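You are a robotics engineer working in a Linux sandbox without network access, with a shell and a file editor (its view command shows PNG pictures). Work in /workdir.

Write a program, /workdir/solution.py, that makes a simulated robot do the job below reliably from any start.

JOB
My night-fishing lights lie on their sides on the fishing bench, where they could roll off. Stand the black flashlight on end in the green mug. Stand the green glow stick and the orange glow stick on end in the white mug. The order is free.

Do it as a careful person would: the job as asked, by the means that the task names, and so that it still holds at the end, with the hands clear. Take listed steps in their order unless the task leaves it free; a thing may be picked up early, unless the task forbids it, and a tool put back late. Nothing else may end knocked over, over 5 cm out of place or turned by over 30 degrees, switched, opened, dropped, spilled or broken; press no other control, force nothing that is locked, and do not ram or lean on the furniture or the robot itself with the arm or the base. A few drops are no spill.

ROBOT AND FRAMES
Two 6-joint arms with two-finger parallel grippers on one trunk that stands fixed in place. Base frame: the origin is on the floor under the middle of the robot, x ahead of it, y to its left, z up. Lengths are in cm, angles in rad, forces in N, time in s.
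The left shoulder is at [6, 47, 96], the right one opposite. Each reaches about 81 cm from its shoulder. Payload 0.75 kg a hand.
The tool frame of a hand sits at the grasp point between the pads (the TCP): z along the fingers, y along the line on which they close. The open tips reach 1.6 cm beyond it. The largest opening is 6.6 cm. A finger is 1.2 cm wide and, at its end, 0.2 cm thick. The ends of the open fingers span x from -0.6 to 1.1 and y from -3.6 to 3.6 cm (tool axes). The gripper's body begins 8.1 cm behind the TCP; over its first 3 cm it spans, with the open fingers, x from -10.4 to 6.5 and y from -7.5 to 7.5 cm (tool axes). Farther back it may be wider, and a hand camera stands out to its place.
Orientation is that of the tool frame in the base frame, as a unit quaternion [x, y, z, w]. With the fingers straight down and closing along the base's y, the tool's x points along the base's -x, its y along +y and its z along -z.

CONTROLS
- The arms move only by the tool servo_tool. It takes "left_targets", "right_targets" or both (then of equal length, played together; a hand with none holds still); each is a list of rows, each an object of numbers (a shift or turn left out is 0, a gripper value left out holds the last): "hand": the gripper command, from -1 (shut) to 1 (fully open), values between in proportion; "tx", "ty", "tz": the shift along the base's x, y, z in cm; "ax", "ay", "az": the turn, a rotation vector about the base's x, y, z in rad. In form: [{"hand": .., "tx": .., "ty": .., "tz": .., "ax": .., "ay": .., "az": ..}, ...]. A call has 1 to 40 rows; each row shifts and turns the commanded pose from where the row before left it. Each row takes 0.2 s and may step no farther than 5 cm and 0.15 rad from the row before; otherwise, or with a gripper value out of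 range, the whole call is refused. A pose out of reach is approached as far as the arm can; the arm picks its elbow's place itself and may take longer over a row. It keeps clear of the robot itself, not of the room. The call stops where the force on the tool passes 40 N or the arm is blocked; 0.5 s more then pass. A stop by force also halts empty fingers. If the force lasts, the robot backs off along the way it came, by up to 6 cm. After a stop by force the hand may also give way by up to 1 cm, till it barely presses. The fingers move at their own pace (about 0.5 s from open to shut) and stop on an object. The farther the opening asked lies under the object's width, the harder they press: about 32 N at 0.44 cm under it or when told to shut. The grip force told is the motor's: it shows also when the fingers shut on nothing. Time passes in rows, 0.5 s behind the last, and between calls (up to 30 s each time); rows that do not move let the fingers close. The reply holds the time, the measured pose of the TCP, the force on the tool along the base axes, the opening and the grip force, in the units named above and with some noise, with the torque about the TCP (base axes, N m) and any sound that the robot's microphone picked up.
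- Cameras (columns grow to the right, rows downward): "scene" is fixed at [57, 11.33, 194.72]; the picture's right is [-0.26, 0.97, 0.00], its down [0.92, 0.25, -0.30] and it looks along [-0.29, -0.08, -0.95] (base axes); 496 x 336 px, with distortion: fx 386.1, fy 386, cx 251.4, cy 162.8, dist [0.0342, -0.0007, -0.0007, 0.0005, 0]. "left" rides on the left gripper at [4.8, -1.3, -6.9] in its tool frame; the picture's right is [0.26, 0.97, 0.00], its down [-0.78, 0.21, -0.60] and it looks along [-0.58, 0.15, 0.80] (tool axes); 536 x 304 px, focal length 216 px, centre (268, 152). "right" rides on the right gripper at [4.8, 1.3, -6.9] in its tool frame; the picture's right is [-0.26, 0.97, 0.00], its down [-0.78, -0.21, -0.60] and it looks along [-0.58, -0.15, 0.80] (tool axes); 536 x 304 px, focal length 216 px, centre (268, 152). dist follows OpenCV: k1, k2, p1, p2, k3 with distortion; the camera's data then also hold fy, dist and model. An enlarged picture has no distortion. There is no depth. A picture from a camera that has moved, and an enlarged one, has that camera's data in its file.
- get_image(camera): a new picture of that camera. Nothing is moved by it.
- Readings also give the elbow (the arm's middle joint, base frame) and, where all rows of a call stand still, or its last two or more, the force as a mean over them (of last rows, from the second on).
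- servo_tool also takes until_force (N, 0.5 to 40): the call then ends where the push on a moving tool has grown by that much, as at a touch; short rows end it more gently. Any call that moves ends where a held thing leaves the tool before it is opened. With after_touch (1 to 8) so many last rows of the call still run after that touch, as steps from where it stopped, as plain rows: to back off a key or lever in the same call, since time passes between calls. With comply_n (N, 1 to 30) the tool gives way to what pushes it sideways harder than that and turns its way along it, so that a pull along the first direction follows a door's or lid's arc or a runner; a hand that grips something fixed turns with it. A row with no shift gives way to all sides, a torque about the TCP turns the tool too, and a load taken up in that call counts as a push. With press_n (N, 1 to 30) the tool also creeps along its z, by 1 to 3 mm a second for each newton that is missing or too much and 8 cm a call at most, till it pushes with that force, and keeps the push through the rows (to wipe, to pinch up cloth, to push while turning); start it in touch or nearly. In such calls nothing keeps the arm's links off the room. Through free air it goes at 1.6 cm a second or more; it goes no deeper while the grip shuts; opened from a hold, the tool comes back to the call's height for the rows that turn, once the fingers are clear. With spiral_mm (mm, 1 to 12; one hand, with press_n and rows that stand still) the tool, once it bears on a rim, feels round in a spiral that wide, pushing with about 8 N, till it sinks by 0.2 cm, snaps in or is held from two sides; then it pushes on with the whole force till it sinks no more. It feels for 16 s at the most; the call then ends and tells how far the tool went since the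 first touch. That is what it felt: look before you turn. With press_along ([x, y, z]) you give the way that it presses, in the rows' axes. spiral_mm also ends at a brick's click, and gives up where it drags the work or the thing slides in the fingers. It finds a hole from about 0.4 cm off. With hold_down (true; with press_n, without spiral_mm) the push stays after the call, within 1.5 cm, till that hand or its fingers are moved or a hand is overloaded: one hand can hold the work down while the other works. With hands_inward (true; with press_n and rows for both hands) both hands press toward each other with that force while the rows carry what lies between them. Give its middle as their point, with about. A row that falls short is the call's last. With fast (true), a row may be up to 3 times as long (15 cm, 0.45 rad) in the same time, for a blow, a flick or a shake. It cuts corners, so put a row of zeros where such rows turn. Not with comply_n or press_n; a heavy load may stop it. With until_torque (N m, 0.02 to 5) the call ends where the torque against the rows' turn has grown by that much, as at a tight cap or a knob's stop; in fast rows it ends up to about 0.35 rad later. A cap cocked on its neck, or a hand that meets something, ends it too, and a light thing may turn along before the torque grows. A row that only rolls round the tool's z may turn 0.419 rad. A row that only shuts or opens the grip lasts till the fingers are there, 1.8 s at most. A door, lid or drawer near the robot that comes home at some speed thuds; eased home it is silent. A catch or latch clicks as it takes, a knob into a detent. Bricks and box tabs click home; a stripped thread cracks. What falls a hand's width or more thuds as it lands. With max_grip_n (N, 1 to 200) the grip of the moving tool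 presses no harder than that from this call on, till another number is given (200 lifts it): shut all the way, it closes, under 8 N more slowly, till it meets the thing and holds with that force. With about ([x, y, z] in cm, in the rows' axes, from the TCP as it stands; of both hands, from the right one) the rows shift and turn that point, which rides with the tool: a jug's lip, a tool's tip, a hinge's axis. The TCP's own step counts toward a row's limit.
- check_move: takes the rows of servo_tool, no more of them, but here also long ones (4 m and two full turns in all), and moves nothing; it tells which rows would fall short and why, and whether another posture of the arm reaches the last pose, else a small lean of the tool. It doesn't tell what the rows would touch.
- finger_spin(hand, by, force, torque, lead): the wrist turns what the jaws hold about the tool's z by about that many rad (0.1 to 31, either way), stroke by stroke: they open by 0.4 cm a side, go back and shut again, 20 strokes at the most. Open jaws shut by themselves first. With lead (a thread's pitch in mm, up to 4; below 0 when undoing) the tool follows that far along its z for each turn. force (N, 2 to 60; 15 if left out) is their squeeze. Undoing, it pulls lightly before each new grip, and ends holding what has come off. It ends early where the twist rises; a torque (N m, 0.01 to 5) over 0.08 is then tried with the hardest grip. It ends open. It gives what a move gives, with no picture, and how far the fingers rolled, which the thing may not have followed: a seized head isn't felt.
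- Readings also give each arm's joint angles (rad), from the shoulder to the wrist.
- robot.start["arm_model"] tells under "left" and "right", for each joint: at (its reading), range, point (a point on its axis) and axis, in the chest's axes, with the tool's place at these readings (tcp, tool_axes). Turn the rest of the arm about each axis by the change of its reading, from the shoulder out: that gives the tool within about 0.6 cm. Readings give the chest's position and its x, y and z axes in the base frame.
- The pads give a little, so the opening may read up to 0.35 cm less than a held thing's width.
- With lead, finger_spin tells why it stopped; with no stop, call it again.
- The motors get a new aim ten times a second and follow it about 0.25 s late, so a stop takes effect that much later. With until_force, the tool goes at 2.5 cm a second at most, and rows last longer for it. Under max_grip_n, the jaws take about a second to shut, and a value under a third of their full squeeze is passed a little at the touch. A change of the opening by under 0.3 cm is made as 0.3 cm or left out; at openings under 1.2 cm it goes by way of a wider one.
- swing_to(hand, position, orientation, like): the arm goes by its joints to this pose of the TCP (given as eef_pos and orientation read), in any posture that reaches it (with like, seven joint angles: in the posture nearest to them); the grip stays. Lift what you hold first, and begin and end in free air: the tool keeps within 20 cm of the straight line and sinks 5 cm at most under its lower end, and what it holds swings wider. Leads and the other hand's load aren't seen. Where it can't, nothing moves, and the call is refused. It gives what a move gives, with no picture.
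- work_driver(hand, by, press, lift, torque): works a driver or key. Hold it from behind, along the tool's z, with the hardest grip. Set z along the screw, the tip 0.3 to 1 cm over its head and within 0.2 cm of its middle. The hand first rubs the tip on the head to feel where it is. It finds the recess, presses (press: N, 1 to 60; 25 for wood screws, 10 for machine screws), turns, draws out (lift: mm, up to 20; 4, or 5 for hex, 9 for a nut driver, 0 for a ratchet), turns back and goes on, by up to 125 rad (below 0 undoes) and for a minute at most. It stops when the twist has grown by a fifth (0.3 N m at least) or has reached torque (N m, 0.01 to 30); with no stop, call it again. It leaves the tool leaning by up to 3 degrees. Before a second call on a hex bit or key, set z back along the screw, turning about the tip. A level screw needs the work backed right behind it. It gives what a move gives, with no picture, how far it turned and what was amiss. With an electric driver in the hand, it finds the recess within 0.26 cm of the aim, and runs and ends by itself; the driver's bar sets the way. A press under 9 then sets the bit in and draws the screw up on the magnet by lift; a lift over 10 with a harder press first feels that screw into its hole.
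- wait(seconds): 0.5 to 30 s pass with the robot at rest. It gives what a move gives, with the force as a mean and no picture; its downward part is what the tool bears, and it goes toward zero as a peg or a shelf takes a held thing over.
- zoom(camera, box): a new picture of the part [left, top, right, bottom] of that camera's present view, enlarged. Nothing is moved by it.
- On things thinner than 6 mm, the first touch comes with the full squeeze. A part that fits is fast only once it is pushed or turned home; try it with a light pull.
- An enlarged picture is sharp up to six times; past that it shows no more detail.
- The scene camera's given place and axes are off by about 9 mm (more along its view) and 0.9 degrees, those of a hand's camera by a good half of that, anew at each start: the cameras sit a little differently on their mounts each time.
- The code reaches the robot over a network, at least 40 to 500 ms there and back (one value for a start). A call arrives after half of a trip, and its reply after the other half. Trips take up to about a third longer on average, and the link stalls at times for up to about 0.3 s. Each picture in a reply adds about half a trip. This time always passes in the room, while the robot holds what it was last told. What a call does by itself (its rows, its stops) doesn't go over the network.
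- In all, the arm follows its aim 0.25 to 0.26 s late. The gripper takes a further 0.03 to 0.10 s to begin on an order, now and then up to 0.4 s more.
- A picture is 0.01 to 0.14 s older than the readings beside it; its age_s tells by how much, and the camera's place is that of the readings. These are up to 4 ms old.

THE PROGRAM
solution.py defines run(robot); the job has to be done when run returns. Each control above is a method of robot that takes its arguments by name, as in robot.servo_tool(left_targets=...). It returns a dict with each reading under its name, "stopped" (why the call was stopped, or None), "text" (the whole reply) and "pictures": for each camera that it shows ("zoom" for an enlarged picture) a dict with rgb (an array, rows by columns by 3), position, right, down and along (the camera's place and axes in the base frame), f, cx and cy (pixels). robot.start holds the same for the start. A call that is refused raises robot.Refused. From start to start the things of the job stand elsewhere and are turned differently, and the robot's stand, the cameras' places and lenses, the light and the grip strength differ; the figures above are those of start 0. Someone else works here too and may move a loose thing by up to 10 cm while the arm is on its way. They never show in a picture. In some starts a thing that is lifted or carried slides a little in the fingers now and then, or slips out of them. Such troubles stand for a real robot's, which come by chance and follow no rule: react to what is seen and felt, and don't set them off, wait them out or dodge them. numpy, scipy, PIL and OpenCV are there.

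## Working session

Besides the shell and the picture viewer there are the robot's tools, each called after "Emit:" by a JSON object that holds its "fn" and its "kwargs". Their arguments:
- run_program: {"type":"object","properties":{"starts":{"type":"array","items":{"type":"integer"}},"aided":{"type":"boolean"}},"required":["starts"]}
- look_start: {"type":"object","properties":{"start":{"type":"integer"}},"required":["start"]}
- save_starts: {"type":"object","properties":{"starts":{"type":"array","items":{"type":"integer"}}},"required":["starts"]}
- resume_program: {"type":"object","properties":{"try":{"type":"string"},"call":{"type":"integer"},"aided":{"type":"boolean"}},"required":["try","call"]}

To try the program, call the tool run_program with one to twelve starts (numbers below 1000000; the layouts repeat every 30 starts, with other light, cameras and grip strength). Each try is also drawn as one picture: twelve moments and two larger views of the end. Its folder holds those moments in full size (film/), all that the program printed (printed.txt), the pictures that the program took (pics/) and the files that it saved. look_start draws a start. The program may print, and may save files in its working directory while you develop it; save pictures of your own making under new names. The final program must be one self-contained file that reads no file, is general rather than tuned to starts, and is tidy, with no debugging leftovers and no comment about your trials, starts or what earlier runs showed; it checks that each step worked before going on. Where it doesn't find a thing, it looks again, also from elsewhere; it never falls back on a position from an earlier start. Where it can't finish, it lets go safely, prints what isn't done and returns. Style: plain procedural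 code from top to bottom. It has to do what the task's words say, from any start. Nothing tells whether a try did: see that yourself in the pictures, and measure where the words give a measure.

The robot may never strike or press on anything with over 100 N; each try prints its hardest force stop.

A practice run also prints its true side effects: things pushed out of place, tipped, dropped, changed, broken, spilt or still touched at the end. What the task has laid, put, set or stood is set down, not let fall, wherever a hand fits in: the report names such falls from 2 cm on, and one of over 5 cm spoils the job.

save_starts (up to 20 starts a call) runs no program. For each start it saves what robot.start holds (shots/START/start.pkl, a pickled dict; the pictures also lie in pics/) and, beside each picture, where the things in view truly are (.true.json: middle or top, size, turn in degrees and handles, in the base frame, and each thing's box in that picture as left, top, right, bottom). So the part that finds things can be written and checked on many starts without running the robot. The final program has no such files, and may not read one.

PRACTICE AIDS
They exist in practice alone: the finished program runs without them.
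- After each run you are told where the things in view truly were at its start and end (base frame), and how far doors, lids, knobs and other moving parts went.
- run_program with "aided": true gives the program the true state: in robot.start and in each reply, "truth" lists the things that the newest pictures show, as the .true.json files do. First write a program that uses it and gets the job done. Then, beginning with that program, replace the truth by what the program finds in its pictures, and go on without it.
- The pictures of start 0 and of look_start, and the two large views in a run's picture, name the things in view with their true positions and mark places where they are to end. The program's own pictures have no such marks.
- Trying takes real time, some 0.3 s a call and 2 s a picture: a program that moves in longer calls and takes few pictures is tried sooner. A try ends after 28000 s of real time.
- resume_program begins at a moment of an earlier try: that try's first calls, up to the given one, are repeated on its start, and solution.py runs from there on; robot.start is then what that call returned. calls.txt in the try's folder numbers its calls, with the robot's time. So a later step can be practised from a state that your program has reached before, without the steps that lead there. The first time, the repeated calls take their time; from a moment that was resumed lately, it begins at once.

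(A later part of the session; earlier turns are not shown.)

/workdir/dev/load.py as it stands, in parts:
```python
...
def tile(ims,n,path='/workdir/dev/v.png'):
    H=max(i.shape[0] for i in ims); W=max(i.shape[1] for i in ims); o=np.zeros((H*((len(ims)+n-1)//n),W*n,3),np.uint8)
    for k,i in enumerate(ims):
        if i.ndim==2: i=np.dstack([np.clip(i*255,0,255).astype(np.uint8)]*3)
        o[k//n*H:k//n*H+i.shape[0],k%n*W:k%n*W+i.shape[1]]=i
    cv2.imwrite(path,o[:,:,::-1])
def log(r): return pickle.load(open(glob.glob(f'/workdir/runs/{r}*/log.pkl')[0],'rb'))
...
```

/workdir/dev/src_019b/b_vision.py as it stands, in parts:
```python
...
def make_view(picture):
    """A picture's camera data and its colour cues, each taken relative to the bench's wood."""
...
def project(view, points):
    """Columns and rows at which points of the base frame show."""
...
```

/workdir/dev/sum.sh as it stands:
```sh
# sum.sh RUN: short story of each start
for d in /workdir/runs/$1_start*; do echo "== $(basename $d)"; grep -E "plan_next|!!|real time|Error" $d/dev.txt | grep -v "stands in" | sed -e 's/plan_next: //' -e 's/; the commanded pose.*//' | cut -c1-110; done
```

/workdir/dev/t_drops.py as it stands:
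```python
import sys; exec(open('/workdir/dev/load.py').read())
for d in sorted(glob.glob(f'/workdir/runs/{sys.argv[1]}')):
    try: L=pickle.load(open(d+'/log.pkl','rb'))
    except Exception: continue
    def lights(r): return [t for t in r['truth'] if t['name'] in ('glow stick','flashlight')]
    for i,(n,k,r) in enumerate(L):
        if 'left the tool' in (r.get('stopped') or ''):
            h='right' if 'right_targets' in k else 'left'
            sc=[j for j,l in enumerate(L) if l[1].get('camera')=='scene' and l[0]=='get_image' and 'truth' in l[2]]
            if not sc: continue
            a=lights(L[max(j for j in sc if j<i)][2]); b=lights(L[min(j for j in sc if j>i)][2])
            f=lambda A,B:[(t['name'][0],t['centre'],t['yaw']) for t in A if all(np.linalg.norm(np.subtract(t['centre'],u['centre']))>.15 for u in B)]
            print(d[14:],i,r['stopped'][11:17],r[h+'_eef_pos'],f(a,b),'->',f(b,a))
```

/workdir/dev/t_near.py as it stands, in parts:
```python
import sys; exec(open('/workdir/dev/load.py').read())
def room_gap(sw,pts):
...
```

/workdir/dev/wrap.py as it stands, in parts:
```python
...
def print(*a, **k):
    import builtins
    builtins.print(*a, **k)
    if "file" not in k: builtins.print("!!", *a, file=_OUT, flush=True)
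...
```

Emit:
{"fn": "run_program", "kwargs": {"starts": [126,26,116,146,121,141,9,132], "aided": true}}

```text
start 126: the program ran to its end; ended at 215 s after 163 calls; force stops 0; side effects: none; picture: runs/020_start126/film.png
truly, at the start (base frame, cm): flashlight middle [37.7, -30.4, 90.0], turned -71.0 degrees; mug middle [49.9, -22.7, 92.7], turned 77.0 degrees; glow stick middle [38.7, -14.6, 88.7], turned 58.0 degrees; mug middle [45.7, 7.0, 92.7], turned -82.0 degrees; glow stick middle [47.3, 23.2, 88.7], turned 106.0 degrees; aerator switch middle [49.4, 37.5, 98.5], turned to -0.0 degrees (shut 0.0, open 50.0); minnow pail middle [63.1, 37.0, 96.0], turned -90.0 degrees; ice maker start button middle [62.1, -21.0, 94.0], slid to -0.0 (shut 0.0, open 0.4); morel mushroom middle [47.3, -41.8, 89.3], turned 164.0 degrees
truly, at the end (base frame, cm): flashlight middle [49.6, -24.5, 93.7], turned 86.0 degrees; mug middle [49.8, -22.6, 92.7], turned 76.0 degrees; glow stick middle [46.9, 8.6, 95.7], turned 111.0 degrees; mug middle [45.7, 7.0, 92.7], turned -82.0 degrees; glow stick middle [43.6, 9.4, 95.7], turned -35.0 degrees; aerator switch middle [49.4, 37.5, 98.5], turned to -0.0 degrees (shut 0.0, open 50.0); morel mushroom middle [47.2, -46.9, 89.3], turned 172.0 degrees; morel mushroom middle [47.3, -41.8, 89.3], turned 164.0 degrees; minnow pail middle [63.1, 37.0, 96.0], turned -90.0 degrees; morel mushroom middle [58.2, -46.9, 89.3], turned 172.0 degrees; morel mushroom middle [58.3, -42.2, 89.3], turned -163.0 degrees; morel mushroom middle [58.2, -37.1, 89.3], turned -176.0 degrees; dehydrator door middle [57.0, -75.4, 103.2], turned to 0.0 degrees (shut 0.0, open 120.0)
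truly, parts that move: aerator switch turns from 0 (shut) to 50 (open) degrees: -0 at the start, -0 to -0 on the way, -0 at the end; ice maker start button slides from 0 (shut) to 4 (open) mm: -0 at the start, -0 to -0 on the way, -0 at the end; dehydrator door turns from 0 (shut) to 120 (open) degrees: 0 at the start, 0 to 0 on the way, 0 at the end; ice maker lid turns from 0 (shut) to 100 (open) degrees: -0 at the start, -0 to -0 on the way, -0 at the end; camp cabinet top drawer slides from 0 (shut) to 392 (open) mm: 0 at the start, 0 to 0 on the way, 0 at the end; camp cabinet third drawer slides from 0 (shut) to 392 (open) mm: 0 at the start, 0 to 0 on the way, 0 at the end; scale hook slides from 0 (shut) to 35 (open) mm: -0 at the start, -0 to -0 on the way, -0 at the end
The flashlight stands in the green mug.
The green stick stands in the white mug.
The orange stick stands in the white mug.

start 26: the program ran to its end; ended at 406 s after 275 calls; force stops 0; side effects: morel mushroom was pushed out of place; picture: runs/020_start26/film.png
truly, at the start (base frame, cm): flashlight middle [49.1, -36.9, 90.0], turned -79.0 degrees; mug middle [49.9, -25.2, 92.7], turned -175.0 degrees; glow stick middle [37.5, -14.1, 88.7], turned 82.0 degrees; mug middle [44.3, 6.5, 92.7], turned 1.0 degrees; glow stick middle [43.9, 18.8, 88.7], turned 86.0 degrees; aerator switch middle [49.4, 32.5, 98.5], turned to -0.0 degrees (shut 0.0, open 50.0); minnow pail middle [63.1, 32.0, 96.0], turned -90.0 degrees; ice maker start button middle [62.1, -26.0, 94.0], slid to -0.0 (shut 0.0, open 0.4); morel mushroom middle [47.3, -46.8, 89.3], turned 164.0 degrees; morel mushroom middle [47.2, -51.9, 89.3], turned 172.0 degrees
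truly, at the end (base frame, cm): flashlight middle [51.5, -25.4, 93.7], turned -151.0 degrees; mug middle [49.9, -25.2, 92.7], turned -175.0 degrees; glow stick middle [43.9, 6.4, 95.7], turned -162.0 degrees; mug middle [44.3, 6.5, 92.7], turned 1.0 degrees; glow stick middle [40.8, 6.9, 95.7], turned 39.0 degrees; aerator switch middle [49.4, 32.5, 98.5], turned to -0.0 degrees (shut 0.0, open 50.0); morel mushroom middle [47.3, -46.8, 89.3], turned 164.0 degrees; morel mushroom middle [47.2, -51.9, 89.3], turned 172.0 degrees; minnow pail middle [63.1, 32.0, 96.0], turned -90.0 degrees; morel mushroom middle [58.3, -47.2, 89.3], turned -163.0 degrees; morel mushroom middle [58.2, -51.9, 89.3], turned 172.0 degrees; ice maker start button middle [62.1, -26.0, 94.0], slid to -0.0 (shut 0.0, open 0.4)
truly, parts that move: aerator switch turns from 0 (shut) to 50 (open) degrees: -0 at the start, -0 to -0 on the way, -0 at the end; ice maker start button slides from 0 (shut) to 4 (open) mm: -0 at the start, -0 to -0 on the way, -0 at the end; dehydrator door turns from 0 (shut) to 120 (open) degrees: 0 at the start, 0 to 0 on the way, 0 at the end; ice maker lid turns from 0 (shut) to 100 (open) degrees: -0 at the start, -0 to -0 on the way, -0 at the end; camp cabinet third drawer slides from 0 (shut) to 392 (open) mm: 0 at the start, 0 to 0 on the way, 0 at the end; scale hook slides from 0 (shut) to 35 (open) mm: -0 at the start, -0 to -0 on the way, -0 at the end; camp cabinet top drawer slides from 0 (shut) to 392 (open) mm: 0 at the start, 0 to 0 on the way, 0 at the end
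   STOPPED 163 stopped in row 8 (right hand): the held thing left the tool; the commanded pose is now the measured one
The flashlight is not in the fingers.
   STOPPED 185 stopped in row 8 (right hand): the held thing left the tool; the commanded pose is now the measured one
The flashlight is not in the fingers.
The flashlight has slid in the fingers.
The flashlight stands in the green mug.
The green stick stands in the white mug.
The orange stick stands in the white mug.

start 116: the program ran to its end; ended at 279 s after 197 calls; force stops 0; side effects: none; picture: runs/020_start116/film.png
truly, at the start (base frame, cm): flashlight middle [49.1, -36.9, 90.0], turned -79.0 degrees; mug middle [49.9, -25.2, 92.7], turned -175.0 degrees; glow stick middle [37.5, -14.1, 88.7], turned 82.0 degrees; mug middle [44.3, 6.5, 92.7], turned 1.0 degrees; glow stick middle [43.9, 18.8, 88.7], turned 86.0 degrees; aerator switch middle [49.4, 32.5, 98.5], turned to -0.0 degrees (shut 0.0, open 50.0); minnow pail middle [63.1, 32.0, 96.0], turned -90.0 degrees; ice maker start button middle [62.1, -26.0, 94.0], slid to -0.0 (shut 0.0, open 0.4); morel mushroom middle [47.3, -46.8, 89.3], turned 164.0 degrees; ice maker lid middle [72.7, -19.8, 109.4], turned to -0.0 degrees (shut 0.0, open 100.0)
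truly, at the end (base frame, cm): flashlight middle [51.3, -24.9, 93.7], turned 18.0 degrees; mug middle [49.9, -25.1, 92.7], turned -175.0 degrees; glow stick middle [44.0, 7.1, 95.7], turned -160.0 degrees; mug middle [44.3, 6.5, 92.7], turned 1.0 degrees; glow stick middle [40.7, 7.3, 95.7], turned -89.0 degrees; aerator switch middle [49.4, 32.5, 98.5], turned to -0.0 degrees (shut 0.0, open 50.0); morel mushroom middle [47.3, -46.8, 89.3], turned 164.0 degrees; morel mushroom middle [47.2, -51.9, 89.3], turned 172.0 degrees; morel mushroom middle [58.3, -47.2, 89.3], turned -163.0 degrees; morel mushroom middle [58.2, -51.9, 89.3], turned 172.0 degrees; morel mushroom middle [58.2, -42.1, 89.3], turned -176.0 degrees; minnow pail middle [63.1, 32.0, 96.0], turned -90.0 degrees; dehydrator door middle [57.0, -80.4, 103.2], turned to 0.0 degrees (shut 0.0, open 120.0); ice maker start button middle [62.1, -26.0, 94.0], slid to -0.0 (shut 0.0, open 0.4)
truly, parts that move: aerator switch turns from 0 (shut) to 50 (open) degrees: -0 at the start, -0 to -0 on the way, -0 at the end; ice maker start button slides from 0 (shut) to 4 (open) mm: -0 at the start, -0 to -0 on the way, -0 at the end; ice maker lid turns from 0 (shut) to 100 (open) degrees: -0 at the start, -0 to -0 on the way, -0 at the end; dehydrator door turns from 0 (shut) to 120 (open) degrees: 0 at the start, 0 to 0 on the way, 0 at the end; camp cabinet third drawer slides from 0 (shut) to 392 (open) mm: 0 at the start, 0 to 0 on the way, 0 at the end; scale hook slides from 0 (shut) to 35 (open) mm: -0 at the start, -0 to -0 on the way, -0 at the end
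The flashlight stands in the green mug.
The green stick stands in the white mug.
The orange stick stands in the white mug.

start 146: the program ran to its end; ended at 352 s after 254 calls; force stops 0; side effects: none; picture: runs/020_start146/film.png
truly, at the start (base frame, cm): flashlight middle [49.1, -36.9, 90.0], turned -79.0 degrees; mug middle [49.9, -25.2, 92.7], turned -175.0 degrees; glow stick middle [37.5, -14.1, 88.7], turned 82.0 degrees; mug middle [44.3, 6.5, 92.7], turned 1.0 degrees; glow stick middle [43.9, 18.8, 88.7], turned 86.0 degrees; aerator switch middle [49.4, 32.5, 98.5], turned to -0.0 degrees (shut 0.0, open 50.0); minnow pail middle [63.1, 32.0, 96.0], turned -90.0 degrees; ice maker start button middle [62.1, -26.0, 94.0], slid to -0.0 (shut 0.0, open 0.4); morel mushroom middle [47.3, -46.8, 89.3], turned 164.0 degrees; ice maker lid middle [72.7, -19.8, 109.4], turned to -0.0 degrees (shut 0.0, open 100.0)
truly, at the end (base frame, cm): flashlight middle [51.7, -24.6, 93.7], turned -172.0 degrees; mug middle [49.9, -25.2, 92.7], turned -175.0 degrees; glow stick middle [43.8, 6.3, 95.7], turned -150.0 degrees; mug middle [44.2, 6.5, 92.7], turned 1.0 degrees; glow stick middle [39.9, 6.8, 95.7], turned 133.0 degrees; aerator switch middle [49.4, 32.5, 98.5], turned to -0.0 degrees (shut 0.0, open 50.0); morel mushroom middle [47.3, -46.8, 89.3], turned 164.0 degrees; morel mushroom middle [47.2, -51.9, 89.3], turned 172.0 degrees; morel mushroom middle [58.3, -47.2, 89.3], turned -163.0 degrees; morel mushroom middle [58.2, -42.1, 89.3], turned -176.0 degrees; morel mushroom middle [58.2, -51.9, 89.3], turned 172.0 degrees; minnow pail middle [63.1, 32.0, 96.0], turned -90.0 degrees; ice maker start button middle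 [62.1, -26.0, 94.0], slid to -0.0 (shut 0.0, open 0.4); dehydrator door middle [57.0, -80.4, 103.2], turned to 0.0 degrees (shut 0.0, open 120.0)
truly, parts that move: aerator switch turns from 0 (shut) to 50 (open) degrees: -0 at the start, -0 to -0 on the way, -0 at the end; ice maker start button slides from 0 (shut) to 4 (open) mm: -0 at the start, -0 to -0 on the way, -0 at the end; ice maker lid turns from 0 (shut) to 100 (open) degrees: -0 at the start, -0 to -0 on the way, -0 at the end; dehydrator door turns from 0 (shut) to 120 (open) degrees: 0 at the start, 0 to 0 on the way, 0 at the end; camp cabinet third drawer slides from 0 (shut) to 392 (open) mm: 0 at the start, 0 to 0 on the way, 0 at the end; scale hook slides from 0 (shut) to 35 (open) mm: -0 at the start, -0 to -0 on the way, -0 at the end; camp cabinet top drawer slides from 0 (shut) to 392 (open) mm: 0 at the start, 0 to 0 on the way, 0 at the end
The orange stick is not where it was.
The flashlight stands in the green mug.
The green stick stands in the white mug.
The orange stick stands in the white mug.

start 121: the program ran to its end; ended at 293 s after 185 calls; force stops 0; side effects: none; picture: runs/020_start121/film.png
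truly, at the start (base frame, cm): flashlight middle [35.5, -33.2, 90.0], turned 13.0 degrees; mug middle [41.0, -22.4, 92.7], turned -11.0 degrees; glow stick middle [43.3, -10.7, 88.7], turned 24.0 degrees; mug middle [42.1, 8.9, 92.7], turned -163.0 degrees; glow stick middle [40.6, 24.9, 88.7], turned 121.0 degrees; aerator switch middle [44.4, 37.5, 98.5], turned to -0.0 degrees (shut 0.0, open 50.0); minnow pail middle [58.1, 37.0, 96.0], turned -90.0 degrees; ice maker start button middle [57.1, -21.0, 94.0], slid to -0.0 (shut 0.0, open 0.4); ice maker lid middle [67.7, -14.8, 109.4], turned to -0.0 degrees (shut 0.0, open 100.0); morel mushroom middle [42.3, -41.8, 89.3], turned 164.0 degrees; morel mushroom middle [53.2, -37.1, 89.3], turned -176.0 degrees; morel mushroom middle [42.2, -46.9, 89.3], turned 172.0 degrees; ice maker middle [68.0, -14.8, 98.2], turned -90.0 degrees; morel mushroom middle [53.3, -42.2, 89.3], turned -163.0 degrees
truly, at the end (base frame, cm): flashlight middle [39.1, -22.7, 93.7], turned 172.0 degrees; mug middle [40.8, -22.5, 92.7], turned -10.0 degrees; glow stick middle [41.9, 8.9, 95.7], turned -60.0 degrees; mug middle [42.1, 8.9, 92.7], turned -163.0 degrees; glow stick middle [45.2, 9.1, 95.7], turned -148.0 degrees; aerator switch middle [44.4, 37.5, 98.5], turned to -0.0 degrees (shut 0.0, open 50.0); morel mushroom middle [42.2, -46.9, 89.3], turned 172.0 degrees; morel mushroom middle [42.3, -41.8, 89.3], turned 164.0 degrees; minnow pail middle [58.1, 37.0, 96.0], turned -90.0 degrees; morel mushroom middle [53.2, -46.9, 89.3], turned 172.0 degrees; morel mushroom middle [53.3, -42.2, 89.3], turned -163.0 degrees; morel mushroom middle [53.2, -37.1, 89.3], turned -176.0 degrees; dehydrator door middle [52.0, -75.4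, 103.2], turned to 0.0 degrees (shut 0.0, open 120.0); ice maker start button middle [57.1, -21.0, 94.0], slid to -0.0 (shut 0.0, open 0.4)
truly, parts that move: aerator switch turns from 0 (shut) to 50 (open) degrees: -0 at the start, -0 to -0 on the way, -0 at the end; ice maker start button slides from 0 (shut) to 4 (open) mm: -0 at the start, -0 to -0 on the way, -0 at the end; ice maker lid turns from 0 (shut) to 100 (open) degrees: -0 at the start, -0 to -0 on the way, -0 at the end; dehydrator door turns from 0 (shut) to 120 (open) degrees: 0 at the start, 0 to 0 on the way, 0 at the end; camp cabinet top drawer slides from 0 (shut) to 392 (open) mm: 0 at the start, 0 to 0 on the way, 0 at the end; scale hook slides from 0 (shut) to 35 (open) mm: -0 at the start, -0 to -0 on the way, -0 at the end
   STOPPED 76 stopped in row 7 (left hand): the held thing left the tool; the commanded pose is now the measured one
The orange stick is not in the fingers.
The flashlight stands in the green mug.
The green stick stands in the white mug.
The orange stick stands in the white mug.

start 141: the program ran to its end; ended at 247 s after 156 calls; force stops 0; side effects: none; picture: runs/020_start141/film.png
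truly, at the start (base frame, cm): flashlight middle [38.2, -20.4, 90.0], turned 53.0 degrees; mug middle [50.5, -19.6, 92.7], turned 92.0 degrees; glow stick middle [42.0, -11.0, 88.7], turned -180.0 degrees; mug middle [39.6, 6.7, 92.7], turned -121.0 degrees; glow stick middle [42.1, 21.9, 88.7], turned -158.0 degrees; aerator switch middle [49.4, 37.5, 98.5], turned to -0.0 degrees (shut 0.0, open 50.0); minnow pail middle [63.1, 37.0, 96.0], turned -90.0 degrees; ice maker start button middle [62.1, -21.0, 94.0], slid to -0.0 (shut 0.0, open 0.4); morel mushroom middle [47.3, -41.8, 89.3], turned 164.0 degrees; ice maker lid middle [72.7, -14.8, 109.4], turned to -0.0 degrees (shut 0.0, open 100.0); morel mushroom middle [58.3, -37.1, 89.3], turned -176.0 degrees; morel mushroom middle [47.2, -46.9, 89.3], turned 172.0 degrees
truly, at the end (base frame, cm): flashlight middle [50.5, -21.2, 93.7], turned -69.0 degrees; mug middle [50.5, -19.6, 92.7], turned 92.0 degrees; glow stick middle [41.8, 8.7, 95.7], turned -94.0 degrees; mug middle [39.6, 6.7, 92.7], turned -121.0 degrees; glow stick middle [39.1, 8.8, 95.7], turned 40.0 degrees; morel mushroom middle [47.2, -46.9, 89.3], turned 172.0 degrees; morel mushroom middle [47.3, -41.8, 89.3], turned 164.0 degrees; morel mushroom middle [58.3, -46.9, 89.3], turned 172.0 degrees; morel mushroom middle [58.3, -42.2, 89.3], turned -163.0 degrees; morel mushroom middle [58.3, -37.1, 89.3], turned -176.0 degrees; dehydrator door middle [57.0, -75.4, 103.2], turned to 0.0 degrees (shut 0.0, open 120.0)
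truly, parts that move: aerator switch turns from 0 (shut) to 50 (open) degrees: -0 at the start, -0 to -0 on the way, -0 at the end; ice maker start button slides from 0 (shut) to 4 (open) mm: -0 at the start, -0 to -0 on the way, -0 at the end; ice maker lid turns from 0 (shut) to 100 (open) degrees: -0 at the start, -0 to -0 on the way, -0 at the end; dehydrator door turns from 0 (shut) to 120 (open) degrees: 0 at the start, 0 to 0 on the way, 0 at the end; camp cabinet top drawer slides from 0 (shut) to 392 (open) mm: 0 at the start, 0 to 0 on the way, 0 at the end; camp cabinet third drawer slides from 0 (shut) to 392 (open) mm: 0 at the start, 0 to 0 on the way, 0 at the end; scale hook slides from 0 (shut) to 35 (open) mm: -0 at the start, -0 to -0 on the way, -0 at the end
The flashlight stands in the green mug.
The green stick stands in the white mug.
The orange stick stands in the white mug.

start 9: the program ran to its end; ended at 311 s after 167 calls; force stops 0; side effects: none; picture: runs/020_start9/film.png
truly, at the start (base frame, cm): flashlight middle [37.7, -14.9, 90.0], turned 178.0 degrees; mug middle [44.1, -2.8, 92.7], turned -8.0 degrees; glow stick middle [44.5, 6.2, 88.7], turned -176.0 degrees; mug middle [44.5, 23.7, 92.7], turned 60.0 degrees; glow stick middle [34.2, 24.0, 88.7], turned -75.0 degrees; morel mushroom middle [42.3, -26.8, 89.3], turned 164.0 degrees; ice maker start button middle [57.1, -6.0, 94.0], slid to -0.0 (shut 0.0, open 0.4); morel mushroom middle [42.2, -31.9, 89.3], turned 172.0 degrees; morel mushroom middle [53.3, -22.1, 89.3], turned -176.0 degrees; aerator switch middle [44.4, 52.5, 98.5], turned to -0.0 degrees (shut 0.0, open 50.0); morel mushroom middle [53.3, -27.2, 89.3], turned -163.0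 degrees; ice maker lid middle [67.7, 0.2, 109.4], turned to -0.0 degrees (shut 0.0, open 100.0); morel mushroom middle [53.3, -31.9, 89.3], turned 172.0 degrees
truly, at the end (base frame, cm): flashlight middle [42.6, -2.5, 93.7], turned 3.0 degrees; mug middle [43.9, -2.6, 92.7], turned -9.0 degrees; glow stick middle [42.0, 23.1, 95.7], turned 167.0 degrees; mug middle [44.5, 23.7, 92.7], turned 60.0 degrees; glow stick middle [46.1, 22.4, 95.7], turned -176.0 degrees; aerator switch middle [44.4, 52.5, 98.5], turned to -0.0 degrees (shut 0.0, open 50.0); dehydrator door middle [52.0, -60.4, 103.2], turned to 0.0 degrees (shut 0.0, open 120.0); minnow pail middle [58.1, 52.0, 96.0], turned -90.0 degrees; morel mushroom middle [42.2, -31.9, 89.3], turned 172.0 degrees; morel mushroom middle [42.3, -27.2, 89.3], turned 170.0 degrees; food dehydrator middle [69.3, -60.0, 106.7], turned -90.0 degrees; dehydrator upper tray middle [70.4, -60.0, 104.3], slid to 0.0 (shut 0.0, open 22.0); morel mushroom middle [53.3, -22.1, 89.3], turned -176.0 degrees
truly, parts that move: ice maker start button slides from 0 (shut) to 4 (open) mm: -0 at the start, -0 to -0 on the way, -0 at the end; aerator switch turns from 0 (shut) to 50 (open) degrees: -0 at the start, -0 to -0 on the way, -0 at the end; ice maker lid turns from 0 (shut) to 100 (open) degrees: -0 at the start, -0 to -0 on the way, -0 at the end; dehydrator door turns from 0 (shut) to 120 (open) degrees: 0 at the start, 0 to 0 on the way, 0 at the end; dehydrator upper tray slides from 0 (shut) to 220 (open) mm: 0 at the start, 0 to 0 on the way, 0 at the end; camp cabinet top drawer slides from 0 (shut) to 392 (open) mm: 0 at the start, 0 to 0 on the way, 0 at the end; dehydrator dial turns from 0 (shut) to 160 (open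) degrees: 0 at the start, 0 to 0 on the way, 0 at the end; camp cabinet third drawer slides from 0 (shut) to 392 (open) mm: 0 at the start, 0 to 0 on the way, 0 at the end
The flashlight is not where it was.
The flashlight stands in the green mug.
The green stick stands in the white mug.
The orange stick stands in the white mug.

start 132: the program ran to its end; ended at 273 s after 166 calls; force stops 0; side effects: none; picture: runs/020_start132/film.png
truly, at the start (base frame, cm): flashlight middle [38.0, -31.5, 90.0], turned -82.0 degrees; mug middle [49.6, -23.4, 92.7], turned 4.0 degrees; glow stick middle [40.4, -12.5, 88.7], turned 137.0 degrees; mug middle [43.4, 3.2, 92.7], turned -117.0 degrees; glow stick middle [39.9, 18.3, 88.7], turned 73.0 degrees; aerator switch middle [49.4, 37.5, 98.5], turned to -0.0 degrees (shut 0.0, open 50.0); minnow pail middle [63.1, 37.0, 96.0], turned -90.0 degrees; ice maker start button middle [62.1, -21.0, 94.0], slid to -0.0 (shut 0.0, open 0.4); morel mushroom middle [47.3, -41.8, 89.3], turned 164.0 degrees; morel mushroom middle [47.2, -46.9, 89.3], turned 172.0 degrees; morel mushroom middle [58.2, -37.1, 89.3], turned -176.0 degrees; ice maker lid middle [72.7, -14.8, 109.4], turned to -0.0 degrees (shut 0.0, open 100.0)
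truly, at the end (base frame, cm): flashlight middle [47.7, -23.0, 93.7], turned -146.0 degrees; mug middle [49.6, -23.4, 92.7], turned 5.0 degrees; glow stick middle [45.9, 5.2, 95.7], turned -102.0 degrees; mug middle [43.4, 3.2, 92.7], turned -117.0 degrees; glow stick middle [42.0, 4.3, 95.7], turned 4.0 degrees; aerator switch middle [49.4, 37.5, 98.5], turned to -0.0 degrees (shut 0.0, open 50.0); morel mushroom middle [47.2, -46.9, 89.3], turned 172.0 degrees; morel mushroom middle [47.3, -41.8, 89.3], turned 164.0 degrees; minnow pail middle [63.1, 37.0, 96.0], turned -90.0 degrees; morel mushroom middle [58.2, -46.9, 89.3], turned 172.0 degrees; morel mushroom middle [58.3, -42.2, 89.3], turned -163.0 degrees; morel mushroom middle [58.2, -37.1, 89.3], turned -176.0 degrees; dehydrator door middle [57.0, -75.4, 103.2], turned to 0.0 degrees (shut 0.0, open 120.0)
truly, parts that move: aerator switch turns from 0 (shut) to 50 (open) degrees: -0 at the start, -0 to -0 on the way, -0 at the end; ice maker start button slides from 0 (shut) to 4 (open) mm: -0 at the start, -0 to -0 on the way, -0 at the end; ice maker lid turns from 0 (shut) to 100 (open) degrees: -0 at the start, -0 to -0 on the way, -0 at the end; dehydrator door turns from 0 (shut) to 120 (open) degrees: 0 at the start, 0 to 0 on the way, 0 at the end; camp cabinet top drawer slides from 0 (shut) to 392 (open) mm: 0 at the start, 0 to 0 on the way, 0 at the end; camp cabinet third drawer slides from 0 (shut) to 392 (open) mm: 0 at the start, 0 to 0 on the way, 0 at the end; scale hook slides from 0 (shut) to 35 (open) mm: -0 at the start, -0 to -0 on the way, -0 at the end
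The flashlight stands in the green mug.
The green stick stands in the white mug.
The orange stick stands in the white mug.
```

```bash
cd /workdir && sh dev/sum.sh 020 | grep -v "real time"; python dev/t_near.py '020*'; echo; python dev/t_drops.py '020*'; cat > dev/t_moved.py <<'E'
import sys; exec(open('/workdir/dev/load.py').read())
for run in sys.argv[1:]:
    L=log(run); known=[]
    for i,(n,k,r) in enumerate(L):
        if n in('get_image','start'):
            for t in r.get('truth',[]):
                if t['name']=='morel mushroom' and not any(np.linalg.norm(np.subtract(t['centre'],c))<.25 for c in known): known.append(t['centre']); print(run,i,k,t['centre'],t['yaw'])
E
python dev/t_moved.py 020_start26 020_start9; grep -vE "fit_light|fit_mug|mug_below" runs/020_start26/dev.txt | sed -n '/^\[14[0-9]\] survey/,/^\[2[12][0-9]\] plan_next/p' | cut -c1-170
```

```text
== 020_start116
[11] green stick right direct True slant 60 inset 3.0 y [0. 1. 0.] score 5.0 lift [ 9.  3. 13.]
[64] orange stick left direct True slant 80 inset 3.0 y [-0.35  0.94  0.  ] score 2.7 lift [ 0.  0. 13.]
[113] flashlight right direct False slant 105 inset 5.0 y [0.18 0.98 0.  ] score 3.3 lift [ 0.  0. 13.]
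[150] flashlight right direct True slant 62 inset 1.8 y [-0.35  0.94  0.  ] score 0.6 lift [ 0.  0. 13.]
== 020_start121
[11] flashlight right direct True slant 52 inset 1.8 y [0.18 0.98 0.  ] score 4.7 lift [ 9.  0. 13.]
[57] orange stick left direct True slant 80 inset 3.0 y [-0.18  0.98  0.  ] score 4.0 lift [ 0.  0. 13.]
!!    STOPPED 76 stopped in row 7 (left hand): the held thing left the tool
!! The orange stick is not in the fingers.
[84] orange stick left direct True slant 74 inset 3.0 y [-0.18  0.98  0.  ] score 4.0 lift [ 3. -6. 13.]
[134] green stick right direct True slant 60 inset 3.0 y [0.35 0.94 0.  ] score 3.0 lift [ 0.  0. 13.]
== 020_start126
[11] flashlight right direct True slant 52 inset 1.8 y [0. 1. 0.] score 5.0 lift [ 6. -3. 13.]
[59] green stick right direct True slant 67 inset 3.0 y [0. 1. 0.] score 4.7 lift [ 9.  3. 13.]
[111] orange stick left direct True slant 74 inset 3.0 y [-0.35  0.94  0.  ] score 2.7 lift [ 6. -6. 13.]
== 020_start132
[13] green stick right direct True slant 60 inset 3.0 y [-0.18  0.98  0.  ] score 4.3 lift [ 9.  0. 13.]
[66] orange stick left direct True slant 80 inset 3.0 y [-0.18  0.98  0.  ] score 4.0 lift [ 6.  0. 13.]
[121] flashlight right direct True slant 52 inset 1.8 y [-0.18  0.98  0.  ] score 3.9 lift [ 0.  0. 13.]
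== 020_start141
[11] green stick right direct True slant 60 inset 3.0 y [0. 1. 0.] score 5.0 lift [ 9.  0. 13.]
[59] flashlight right direct True slant 52 inset 1.8 y [-0.18  0.98  0.  ] score 4.6 lift [ 6.  6. 13.]
[106] orange stick left direct True slant 80 inset 3.0 y [0.18 0.98 0.  ] score 4.0 lift [ 9. -3. 13.]
== 020_start146
[13] green stick right direct True slant 67 inset 3.0 y [0.18 0.98 0.  ] score 4.2 lift [ 9.  3. 13.]
[62] orange stick left direct True slant 74 inset 3.0 y [-0.35  0.94  0.  ] score 2.7 lift [ 0.  0. 13.]
!! The orange stick is not where it was.
[82] orange stick left direct True slant 74 inset 3.0 y [0.5  0.87 0.  ] score -0.1 lift [-8. -4. 13.]
[122] orange stick left direct True slant 67 inset 3.0 y [0. 1. 0.] score 4.7 lift [ 6. -6. 13.]
[172] flashlight right direct False slant 90 inset 5.0 y [0. 1. 0.] score 5.0 lift [ 0.  0. 13.]
[206] flashlight right direct True slant 52 inset 1.8 y [0.18 0.98 0.  ] score 4.7 lift [ 9.  0. 13.]
== 020_start26
[11] green stick right direct True slant 67 inset 3.0 y [0.18 0.98 0.  ] score 4.2 lift [ 9.  3. 13.]
[56] orange stick left direct True slant 80 inset 4.0 y [-0.35  0.94  0.  ] score 1.2 lift [ 0.  0. 13.]
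[95] orange stick left direct True slant 67 inset 3.0 y [0. 1. 0.] score 4.7 lift [ 6. -6. 13.]
[148] flashlight right direct False slant 90 inset 5.0 y [0.18 0.98 0.  ] score 4.8 lift [ 0.  0. 13.]
!!    STOPPED 163 stopped in row 8 (right hand): the held thing left the tool
!! The flashlight is not in the fingers.
[171] flashlight right direct False slant 60 inset 5.0 y [0.5  0.87 0.  ] score -0.9 lift [ -6. -10.  13.]
!!    STOPPED 185 stopped in row 8 (right hand): the held thing left the tool
!! The flashlight is not in the fingers.
[191] flashlight right direct False slant 75 inset 5.0 y [0.18 0.98 0.  ] score 4.6 lift [ 0.  0. 13.]
[228] flashlight right direct True slant 52 inset 1.8 y [0. 1. 0.] score 5.0 lift [ 9. -3. 13.]
!! The flashlight has slid in the fingers.
== 020_start9
[11] flashlight right direct True slant 52 inset 1.8 y [0. 1. 0.] score 5.0 lift [ 3.  6. 13.]
!! The flashlight is not where it was.
[28] orange stick left direct True slant 60 inset 3.0 y [0. 1. 0.] score 5.0 lift [ 3. -3. 13.]
[77] green stick left direct True slant 60 inset 3.0 y [0.18 0.98 0.  ] score 4.2 lift [ 0.  0. 13.]
[123] flashlight right direct True slant 47 inset 1.8 y [0.35 0.94 0.  ] score 1.5 lift [-13.   6.  13.]
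020_start116 [ 3.3  7.4 12.6] | 020_start121 [ 3.2 13.2 11.8] | 020_start126 [2.3 8.7 5. ] | 020_start132 [ 6.2  7.2 13. ] | 020_start141 [ 7.  10.6 15.6] | 020_start146 [ 3.4  3.8 12.6] | 020_start26 [ 2.1  4.5 11.3] | 020_start9 [ 7.7 11.6  9. ] | 
020_start121 76 row 7  [40.86, 22.94, 106.02] [('g', [40.6, 24.9, 88.7], 121.0)] -> [('g', [39.0, 29.9, 88.7], 132.0)]
020_start26 163 row 8  [48.79, -36.74, 100.31] [('f', [49.1, -36.9, 90.0], -79.0)] -> [('f', [52.8, -36.1, 89.8], -82.0)]
020_start26 185 row 8  [49.4, -40.93, 98.9] [('f', [52.8, -36.1, 89.8], -82.0)] -> [('f', [52.3, -38.5, 89.8], -85.0)]
020_start26 0 {} [47.3, -46.8, 89.3] 164.0
020_start26 0 {} [47.2, -51.9, 89.3] 172.0
020_start26 3 {'camera': 'scene'} [58.3, -47.2, 89.3] -163.0
020_start26 3 {'camera': 'scene'} [58.2, -51.9, 89.3] 172.0
020_start26 3 {'camera': 'scene'} [58.2, -42.1, 89.3] -176.0
020_start26 194 {'camera': 'right'} [66.2, -42.0, 89.4] 92.0
020_start9 0 {} [42.3, -26.8, 89.3] 164.0
020_start9 0 {} [42.2, -31.9, 89.3] 172.0
020_start9 0 {} [53.3, -22.1, 89.3] -176.0
020_start9 0 {} [53.3, -27.2, 89.3] -163.0
020_start9 0 {} [53.3, -31.9, 89.3] 172.0
020_start9 138 {'camera': 'right'} [42.3, -27.2, 89.3] 170.0
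[148] survey: {'green mug': ([ 51.14, -25.12,  97.5 ]), 'white mug': ([42.04,  6.38, 97.5 ]), 'green stick': ([43.49,  6.32, 95.68]), 'orange stick': ([42.15,  6.29, 95.5
[148] plan_next: flashlight right direct False slant 90 inset 5.0 y [0.18 0.98 0.  ] score 4.8 lift [ 0.  0. 13.]
[149] set_fingers: 6.6 -> 6.6 at [ 30.19 -47.12 118.27] F None play [ 3.79 19.95 10.05  7.03  7.    3.06]
[150] swing: True [ 46.25 -39.7  103.27] q [ 0.17  0.08  1.57  0.02  1.36 -1.6 ]
[152] go_to: True [ 47.41 -37.81  97.31] err [ 0.27  0.05 -0.02] 0.9 misses [0.27]
[154] go_to: True [ 48.07 -37.39  93.82] err [0.12 0.17 0.19] 0.1 misses [0.29]
[157] go_to: True [ 48.42 -37.02  91.78] err [ 0.    0.1  -0.09] 0.2 misses [0.25, 0.14]
[158] set_fingers: 5.1 -> 5.1 at [ 48.43 -36.85  91.66] F [4.2, 0.2, 2.8] play [ 3.79 19.95 10.05  3.22  7.    2.44]
[161] touch_down: z-nominal [6.4, 3.12, 0.86, 0.8, 0.77, -0.08, -0.25, -0.29] Fz [4.3, 5.3, 7.0, -1.9]
[162] set_fingers: 0.0 -> 3.76 at [ 48.58 -36.82  90.63] F [1.5, 0.9, -1.9] play [ 3.79 19.95 10.05  2.73  7.    1.95]
!!    STOPPED 163 stopped in row 8 (right hand): the held thing left the tool; the commanded pose is now the measured one
!! The flashlight is not in the fingers.
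[164] swing: True [ 29.99 -46.82 116.1 ] q [ 0.02 -0.33  1.56 -0.02  1.93  0.01]
[165] set_fingers: 6.6 -> 6.54 at [ 29.95 -46.78 116.2 ] F [2.8, 0.9, -6.4] play [ 3.79 19.95 10.05  2.73  7.    1.95]
[171] survey: {'green mug': ([ 51.13, -25.19,  97.5 ]), 'white mug': ([42.04,  6.38, 97.5 ]), 'green stick': ([43.49,  6.32, 95.68]), 'orange stick': ([42.15,  6.29, 95.5
[171] plan_next: flashlight right direct False slant 60 inset 5.0 y [0.5  0.87 0.  ] score -0.9 lift [ -6. -10.  13.]
[172] set_fingers: 5.2 -> 5.15 at [ 29.95 -46.81 116.21] F None play [ 3.79 19.95 10.05  2.73  7.    1.95]
[173] swing: True [ 48.89 -42.93  95.59] q [-0.2   0.16  1.9   0.83  1.02 -2.47]
[175] go_to: True [ 50.26 -41.2   95.93] err [ 0.11  0.12 -0.09] 0.6 misses [0.18]
[177] go_to: True [ 51.44 -38.26  93.16] err [-0.08 -0.09  0.25] 0.7 misses [0.27]
[179] go_to: True [ 52.02 -37.05  91.71] err [ 0.02 -0.09 -0.17] 0.6 misses [0.19]
[180] set_fingers: 5.1 -> 5.15 at [ 52.09 -37.1   91.52] F [-14.8, 0.0, 1.0] play [ 2.03 19.95  6.7   3.86  7.    5.75]
[183] touch_down: z-nominal [4.73, 2.3, 0.43, 0.41, 0.29, 0.17, 0.16] Fz [1.4, 1.8, 6.0, -3.8]
[184] set_fingers: 0.0 -> 3.88 at [ 52.43 -36.21  91.27] F [-2.7, 0.2, -3.8] play [ 2.03 19.95  6.7   3.86  7.    5.75]
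!!    STOPPED 185 stopped in row 8 (right hand): the held thing left the tool; the commanded pose is now the measured one
!! The flashlight is not in the fingers.
[186] swing: True [ 30.25 -46.95 116.35] q [ 0.02 -0.32  1.55 -0.02  1.93  0.  ]
[187] set_fingers: 6.6 -> 6.54 at [ 30.16 -46.92 116.42] F [-0.2, -1.2, -10.3] play [ 2.03 19.95  6.7   3.86  7.    5.75]
[191] survey: {'green mug': ([ 51.14, -25.13,  97.5 ]), 'white mug': ([42.04,  6.38, 97.5 ]), 'green stick': ([43.49,  6.32, 95.68]), 'orange stick': ([42.15,  6.29, 95.5
[191] plan_next: flashlight right direct False slant 75 inset 5.0 y [0.18 0.98 0.  ] score 4.6 lift [ 0.  0. 13.]
[192] set_fingers: 6.6 -> 6.54 at [ 30.15 -46.91 116.42] F None play [ 2.03 19.95  6.7   3.86  7.    5.75]
[193] swing: True [ 49.48 -45.11 102.06] q [-0.1   0.2   1.48  0.33  1.4  -1.82]
[195] go_to: True [ 51.14 -41.26  97.01] err [ 0.12 -0.16  0.14] 0.4 misses [0.24]
[197] go_to: True [ 51.62 -39.67  93.43] err [-0.02  0.1   0.2 ] 0.5 misses [0.22]
[201] go_to: True [ 52.   -38.18  91.33] err [-0.09 -0.14  0.11] 0.4 misses [0.32, 0.3, 0.2]
[202] set_fingers: 5.1 -> 5.05 at [ 51.69 -38.33  91.21] F [14.5, 0.3, -1.0] play [ 2.11 19.58  6.7   4.28  4.84  4.19]
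[205] touch_down: z-nominal [3.11, 0.51, 1.03, 0.92, 0.69, 0.13, -0.06, -0.09] Fz [-3.6, 0.7, 5.7, -5.3]
[206] set_fingers: 0.0 -> 3.76 at [ 52.26 -37.61  90.47] F [-10.7, -1.1, -5.3] play [ 2.11 19.58  6.09  3.74  5.47  2.84]
[208] see_held: True tip in light [ 0.6  0.  -0. ] slant 75
[209] swing: True [ 46.62 -35.72 104.56] q [ 0.37  0.13  1.47 -0.22  1.43  0.78]
[212] go_to: True [ 46.43 -35.85  92.13] err [ 0.04 -0.09  0.1 ] 0.3 misses [12.43, 0.68, 0.38, 0.14]
[217] touch_down: z-nominal [13.63, 0.96, 0.94, 1.3, 0.21, -0.08, -0.26, -0.42, -0.5] Fz [5.7, 6.9, 7.8, -3.4]
[218] set_fingers: 4.9 -> 4.85 at [ 46.24 -35.97  90.47] F [-1.5, 0.6, -3.4] play [ 2.74 19.58  8.61  1.8   4.44  3.39]
[220] set_fingers: 6.6 -> 6.54 at [ 45.57 -35.25  95.79] F [-0.5, -1.5, -10.3] play [ 2.74 19.58  8.61  1.8   4.44  3.39]
[221] set_fingers: 7.6 -> 6.54 at [ 45.57 -35.25  95.79] F [-0.5, -0.9, 0.7] play [ 2.74 19.58  8.61  1.8   4.44  3.39]
[223] swing: True [ 30.88 -46.93 116.96] q [-0.02 -0.3   1.52  0.03  1.93  0.  ]
[224] set_fingers: 6.6 -> 6.54 at [ 30.86 -46.95 117.01] F [0.4, 1.5, -11.2] play [ 2.74 19.58  8.61  1.8   4.44  3.39]
[228] survey: {'green mug': ([ 51.14, -25.11,  97.5 ]), 'white mug': ([42.04,  6.38, 97.5 ]), 'green stick': ([43.49,  6.32, 95.68]), 'orange stick': ([42.15,  6.29, 95.5
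[228] plan_next: flashlight right direct True slant 52 inset 1.8 y [0. 1. 0.] score 5.0 lift [ 9. -3. 13.]
```

```bash
cd /workdir && python - <<'E'
exec(open('/workdir/dev/load.py').read())
L=log('020_start26')
for i in range(143,196):
    n,k,r=L[i]
    if n in('get_image','zoom'): print(i,k,[(t['centre'],t['yaw']) for t in r.get('truth',[]) if t['name']=='morel mushroom' and t['centre'][0]>55 and t['centre'][1]>-45])
ims=[]
for i in (166,188):
    v=make_view(L[i][2]['pictures']['scene']); c=project(v,np.array([56,-41,89.])).astype(int); ims.append(cv2.resize(v['rgb'][max(c[1]-45,0):c[1]+45,max(c[0]-70,0):c[0]+70],None,fx=3.4,fy=3.4,interpolation=cv2.INTER_CUBIC))
ims+=[L[i][2]['pictures']['right']['rgb'] for i in (178,194)]
tile(ims,2)
E
```

```text
145 {'camera': 'scene'} [([58.2, -42.1, 89.3], -176.0)]
146 {'camera': 'scene', 'box': [175, 181, 299, 265]} [([58.2, -42.1, 89.3], -176.0)]
147 {'camera': 'scene', 'box': [112, 77, 236, 161]} [([58.2, -42.1, 89.3], -176.0)]
148 {'camera': 'scene', 'box': [115, 42, 239, 126]} [([58.2, -42.1, 89.3], -176.0)]
151 {'camera': 'right'} [([58.2, -42.1, 89.3], -176.0)]
153 {'camera': 'right'} [([58.2, -42.1, 89.3], -176.0)]
155 {'camera': 'right'} [([58.2, -42.1, 89.3], -176.0)]
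166 {'camera': 'scene'} [([58.2, -42.1, 89.3], -176.0)]
167 {'camera': 'scene', 'box': [175, 181, 299, 265]} [([58.2, -42.1, 89.3], -176.0)]
168 {'camera': 'scene', 'box': [112, 77, 236, 161]} [([58.2, -42.1, 89.3], -176.0)]
169 {'camera': 'scene', 'box': [28, 45, 152, 129]} [([58.2, -42.1, 89.3], -176.0)]
170 {'camera': 'scene', 'box': [103, 48, 227, 132]} [([58.2, -42.1, 89.3], -176.0)]
171 {'camera': 'scene', 'box': [87, 41, 211, 125]} [([58.2, -42.1, 89.3], -176.0)]
174 {'camera': 'right'} [([58.2, -42.1, 89.3], -176.0)]
176 {'camera': 'right'} [([58.2, -42.1, 89.3], -176.0)]
178 {'camera': 'right'} [([58.2, -42.1, 89.3], -176.0)]
188 {'camera': 'scene'} []
189 {'camera': 'scene', 'box': [175, 181, 299, 265]} []
190 {'camera': 'scene', 'box': [112, 77, 236, 161]} []
191 {'camera': 'scene', 'box': [102, 40, 226, 124]} []
194 {'camera': 'right'} [([66.2, -42.0, 89.4], 92.0)]
```

View /workdir/dev/v.png

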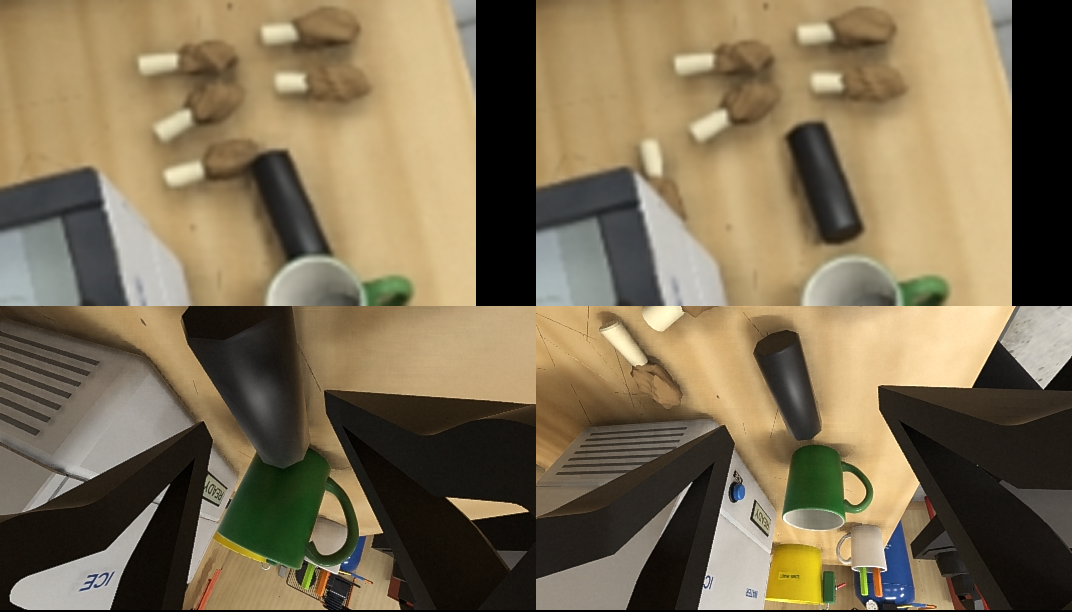

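```bash
cd /workdir; grep -vE "fit_light|fit_mug" runs/020_start26/dev.txt | sed -n '/^\[56\] plan_next/,/^\[95\] plan_next/p' | cut -c1-150; echo; grep -vE "fit_light|fit_mug" runs/020_start146/dev.txt | sed -n '/^\[62\] plan_next/,/^\[122\] plan_next/p' | cut -c1-150
```

```text
[56] plan_next: orange stick left direct True slant 80 inset 4.0 y [-0.35  0.94  0.  ] score 1.2 lift [ 0.  0. 13.]
[57] set_fingers: 4.0 -> 4.0 at [ 29.76  47.03 116.58] F None play [ 4. 16. 10.  4.  4.  4.]
[58] swing: True [40.13 25.12 95.99] q [ 0.57 -0.    1.96  0.01  0.84 -1.13]
[60] go_to: True [40.53 24.67 97.4 ] err [ 0.11  0.02 -0.04] 0.5 misses [0.11]
[62] go_to: True [41.66 23.14 94.28] err [0.06 0.05 0.14] 0.1 misses [0.16]
[64] go_to: True [42.43 22.3  92.08] err [-0.06  0.03  0.05] 0.3 misses [0.08]
[65] set_fingers: 2.7 -> 2.7 at [42.46 22.26 92.11] F [-9.5, 8.9, 0.3] play [ 4.   16.62 10.    4.    4.    4.  ]
[73] touch_down: z-nominal [0.85, 0.83, 0.15, -0.14, -0.53, -0.82, -1.02, -1.03, -1.03, -1.04] Fz [1.2, 6.1, 10.2, -2.3]
[74] set_fingers: 0.0 -> 1.31 at [43.15 21.58 90.27] F [-5.5, 4.0, -2.3] play [ 4.   16.62 10.    3.07  4.    4.  ]
[76] see_held: True tip in light [ 0.16  0.03 -2.84] slant 80
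[77] swing: True [ 44.    22.03 103.14] q [ 0.62  0.23  1.38 -0.08  1.39  0.23]
[79] go_to: True [43.9  22.07 91.37] err [0.08 0.04 0.1 ] 0.3 misses [11.77, 0.39, 0.13]
[82] touch_down: z-nominal [0.07, 0.1, 12.98, 12.97, 0.97, 1.3, 0.3, 0.29, 0.38] Fz [-2.8, 13.1, 17.7, -2.2]
[83] set_fingers: 2.4 -> 2.4 at [43.85 22.02 90.57] F [-6.0, 4.5, -2.2] play [ 4.   16.62  8.78  3.07  3.17  4.17]
[85] set_fingers: 6.6 -> 6.6 at [43.06 22.05 95.45] F [0.2, 1.6, -10.7] play [ 4.   16.62  8.78  3.07  3.17  4.17]
[86] set_fingers: 7.7 -> 6.6 at [43.07 22.04 95.5 ] F [-1.5, 1.6, -8.8] play [ 4.   16.62  8.78  3.07  3.17  4.17]
[88] swing: True [ 30.51  47.01 116.92] q [-0.01 -0.32  1.53  0.01  1.92 -0.  ]
[89] set_fingers: 6.6 -> 6.6 at [ 30.54  47.06 116.82] F [0.1, -1.1, 7.7] play [ 4.   16.62  8.78  3.07  3.17  4.17]
[95] survey: {'green mug': ([ 51.14, -25.12,  97.5 ]), 'white mug': ([42.04,  6.38, 97.5 ]), 'green stick': ([43.49,  6.32, 95.68]), 'flashlight': ([ 
[95] plan_next: orange stick left direct True slant 67 inset 3.0 y [0. 1. 0.] score 4.7 lift [ 6. -6. 13.]

[62] plan_next: orange stick left direct True slant 74 inset 3.0 y [-0.35  0.94  0.  ] score 2.7 lift [ 0.  0. 13.]
[63] set_fingers: 4.0 -> 4.0 at [ 29.72  47.06 116.59] F None play [ 4. 16. 10.  4.  4.  4.]
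[64] swing: True [ 39.53  29.83 100.43] q [ 0.38 -0.15  1.99  0.23  0.95 -1.44]
[66] go_to: True [41.8  25.77 96.23] err [0.18 0.08 0.09] 0.6 misses [0.22]
[69] go_to: True [42.58 24.23 93.13] err [ 0.06 -0.07  0.03] 0.1 misses [0.35, 0.1]
!! The orange stick is not where it was.
[71] set_fingers: 5.1 -> 5.11 at [42.67 24.13 93.2 ] F None play [ 4.   16.    6.99  4.    3.37  4.  ]
[73] swing: True [ 30.71  46.94 116.95] q [ 0.03 -0.3   1.51 -0.04  1.95  0.01]
[74] set_fingers: 6.6 -> 6.6 at [ 30.64  47.1  116.87] F [11.5, -1.8, 10.6] play [ 4.   16.    6.99  4.    3.37  4.  ]
[82] survey: {'green mug': ([ 50.89, -25.12,  97.5 ]), 'white mug': ([42.31,  6.54, 97.5 ]), 'green stick': ([43.63,  6.27, 95.74]), 'flashlight': ([ 
[82] plan_next: orange stick left direct True slant 74 inset 3.0 y [0.5  0.87 0.  ] score -0.1 lift [-8. -4. 13.]
[83] set_fingers: 4.0 -> 4.0 at [ 30.59  47.11 116.83] F None play [ 4.   16.    6.99  4.    3.37  4.  ]
[85] swing: True [ 39.29  14.83 100.1 ] q [ 1.01  0.32  1.45 -0.6   1.39  2.66]
[87] go_to: True [42.3  17.94 95.47] err [ 0.1   0.13 -0.01] 0.1 misses [0.16]
[89] go_to: True [44.18 19.64 92.84] err [ 0.08 -0.03  0.06] 0.2 misses [0.11]
[91] go_to: True [45.29 20.57 91.29] err [ 0.   -0.09 -0.03] 0.6 misses [0.1]
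[92] set_fingers: 2.7 -> 2.69 at [45.28 20.52 91.16] F [0.7, -4.0, 5.7] play [ 4.   16.    6.99  4.    3.37  1.6 ]
[97] touch_down: z-nominal [2.32, 0.68, 0.58, -0.03, -0.22, -0.37, -0.38, -0.38] Fz [6.5, 8.1, 14.3, -0.3]
[98] set_fingers: 0.0 -> 1.27 at [46.06 21.21 90.2 ] F [-4.9, 3.8, -0.3] play [ 4.   16.    6.99  4.    3.37  1.9 ]
[100] see_held: True tip in light [-0.5   0.18 -4.48] slant 74
[101] swing: True [ 42.34  22.9  103.81] q [ 0.6   0.13  1.5  -0.03  1.32  0.21]
[103] go_to: True [42.2  22.77 92.05] err [-0.05  0.02 -0.08] 0.4 misses [11.76, 0.43, 0.1]
[108] touch_down: z-nominal [12.18, 12.96, 1.45, 1.12, 0.03, -0.11, -0.12, -0.15, -0.12] Fz [11.6, 16.0, 20.0, -3.5]
[109] set_fingers: 2.4 -> 2.37 at [42.19 22.86 90.73] F [-5.7, 2.2, -3.5] play [ 4.32 16.    8.45  3.23  3.37  1.9 ]
[111] set_fingers: 6.6 -> 6.6 at [40.91 23.26 95.44] F [0.3, -0.1, -9.5] play [ 4.32 16.    8.45  3.23  3.37  1.9 ]
[112] set_fingers: 7.7 -> 6.6 at [40.92 23.25 95.48] F [-0.5, 1.0, -7.7] play [ 4.32 16.    8.45  3.23  3.37  1.9 ]
[114] swing: True [ 30.46  47.04 117.05] q [-0.01 -0.32  1.53  0.01  1.92  0.01]
[115] set_fingers: 6.6 -> 6.6 at [ 30.46  47.08 116.95] F [12.3, -1.4, 11.7] play [ 4.32 16.    8.45  3.23  3.37  1.9 ]
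[122] survey: {'green mug': ([ 50.89, -25.12,  97.5 ]), 'white mug': ([42.31,  6.54, 97.5 ]), 'green stick': ([43.63,  6.27, 95.74]), 'flashlight': ([
[122] plan_next: orange stick left direct True slant 67 inset 3.0 y [0. 1. 0.] score 4.7 lift [ 6. -6. 13.]
```

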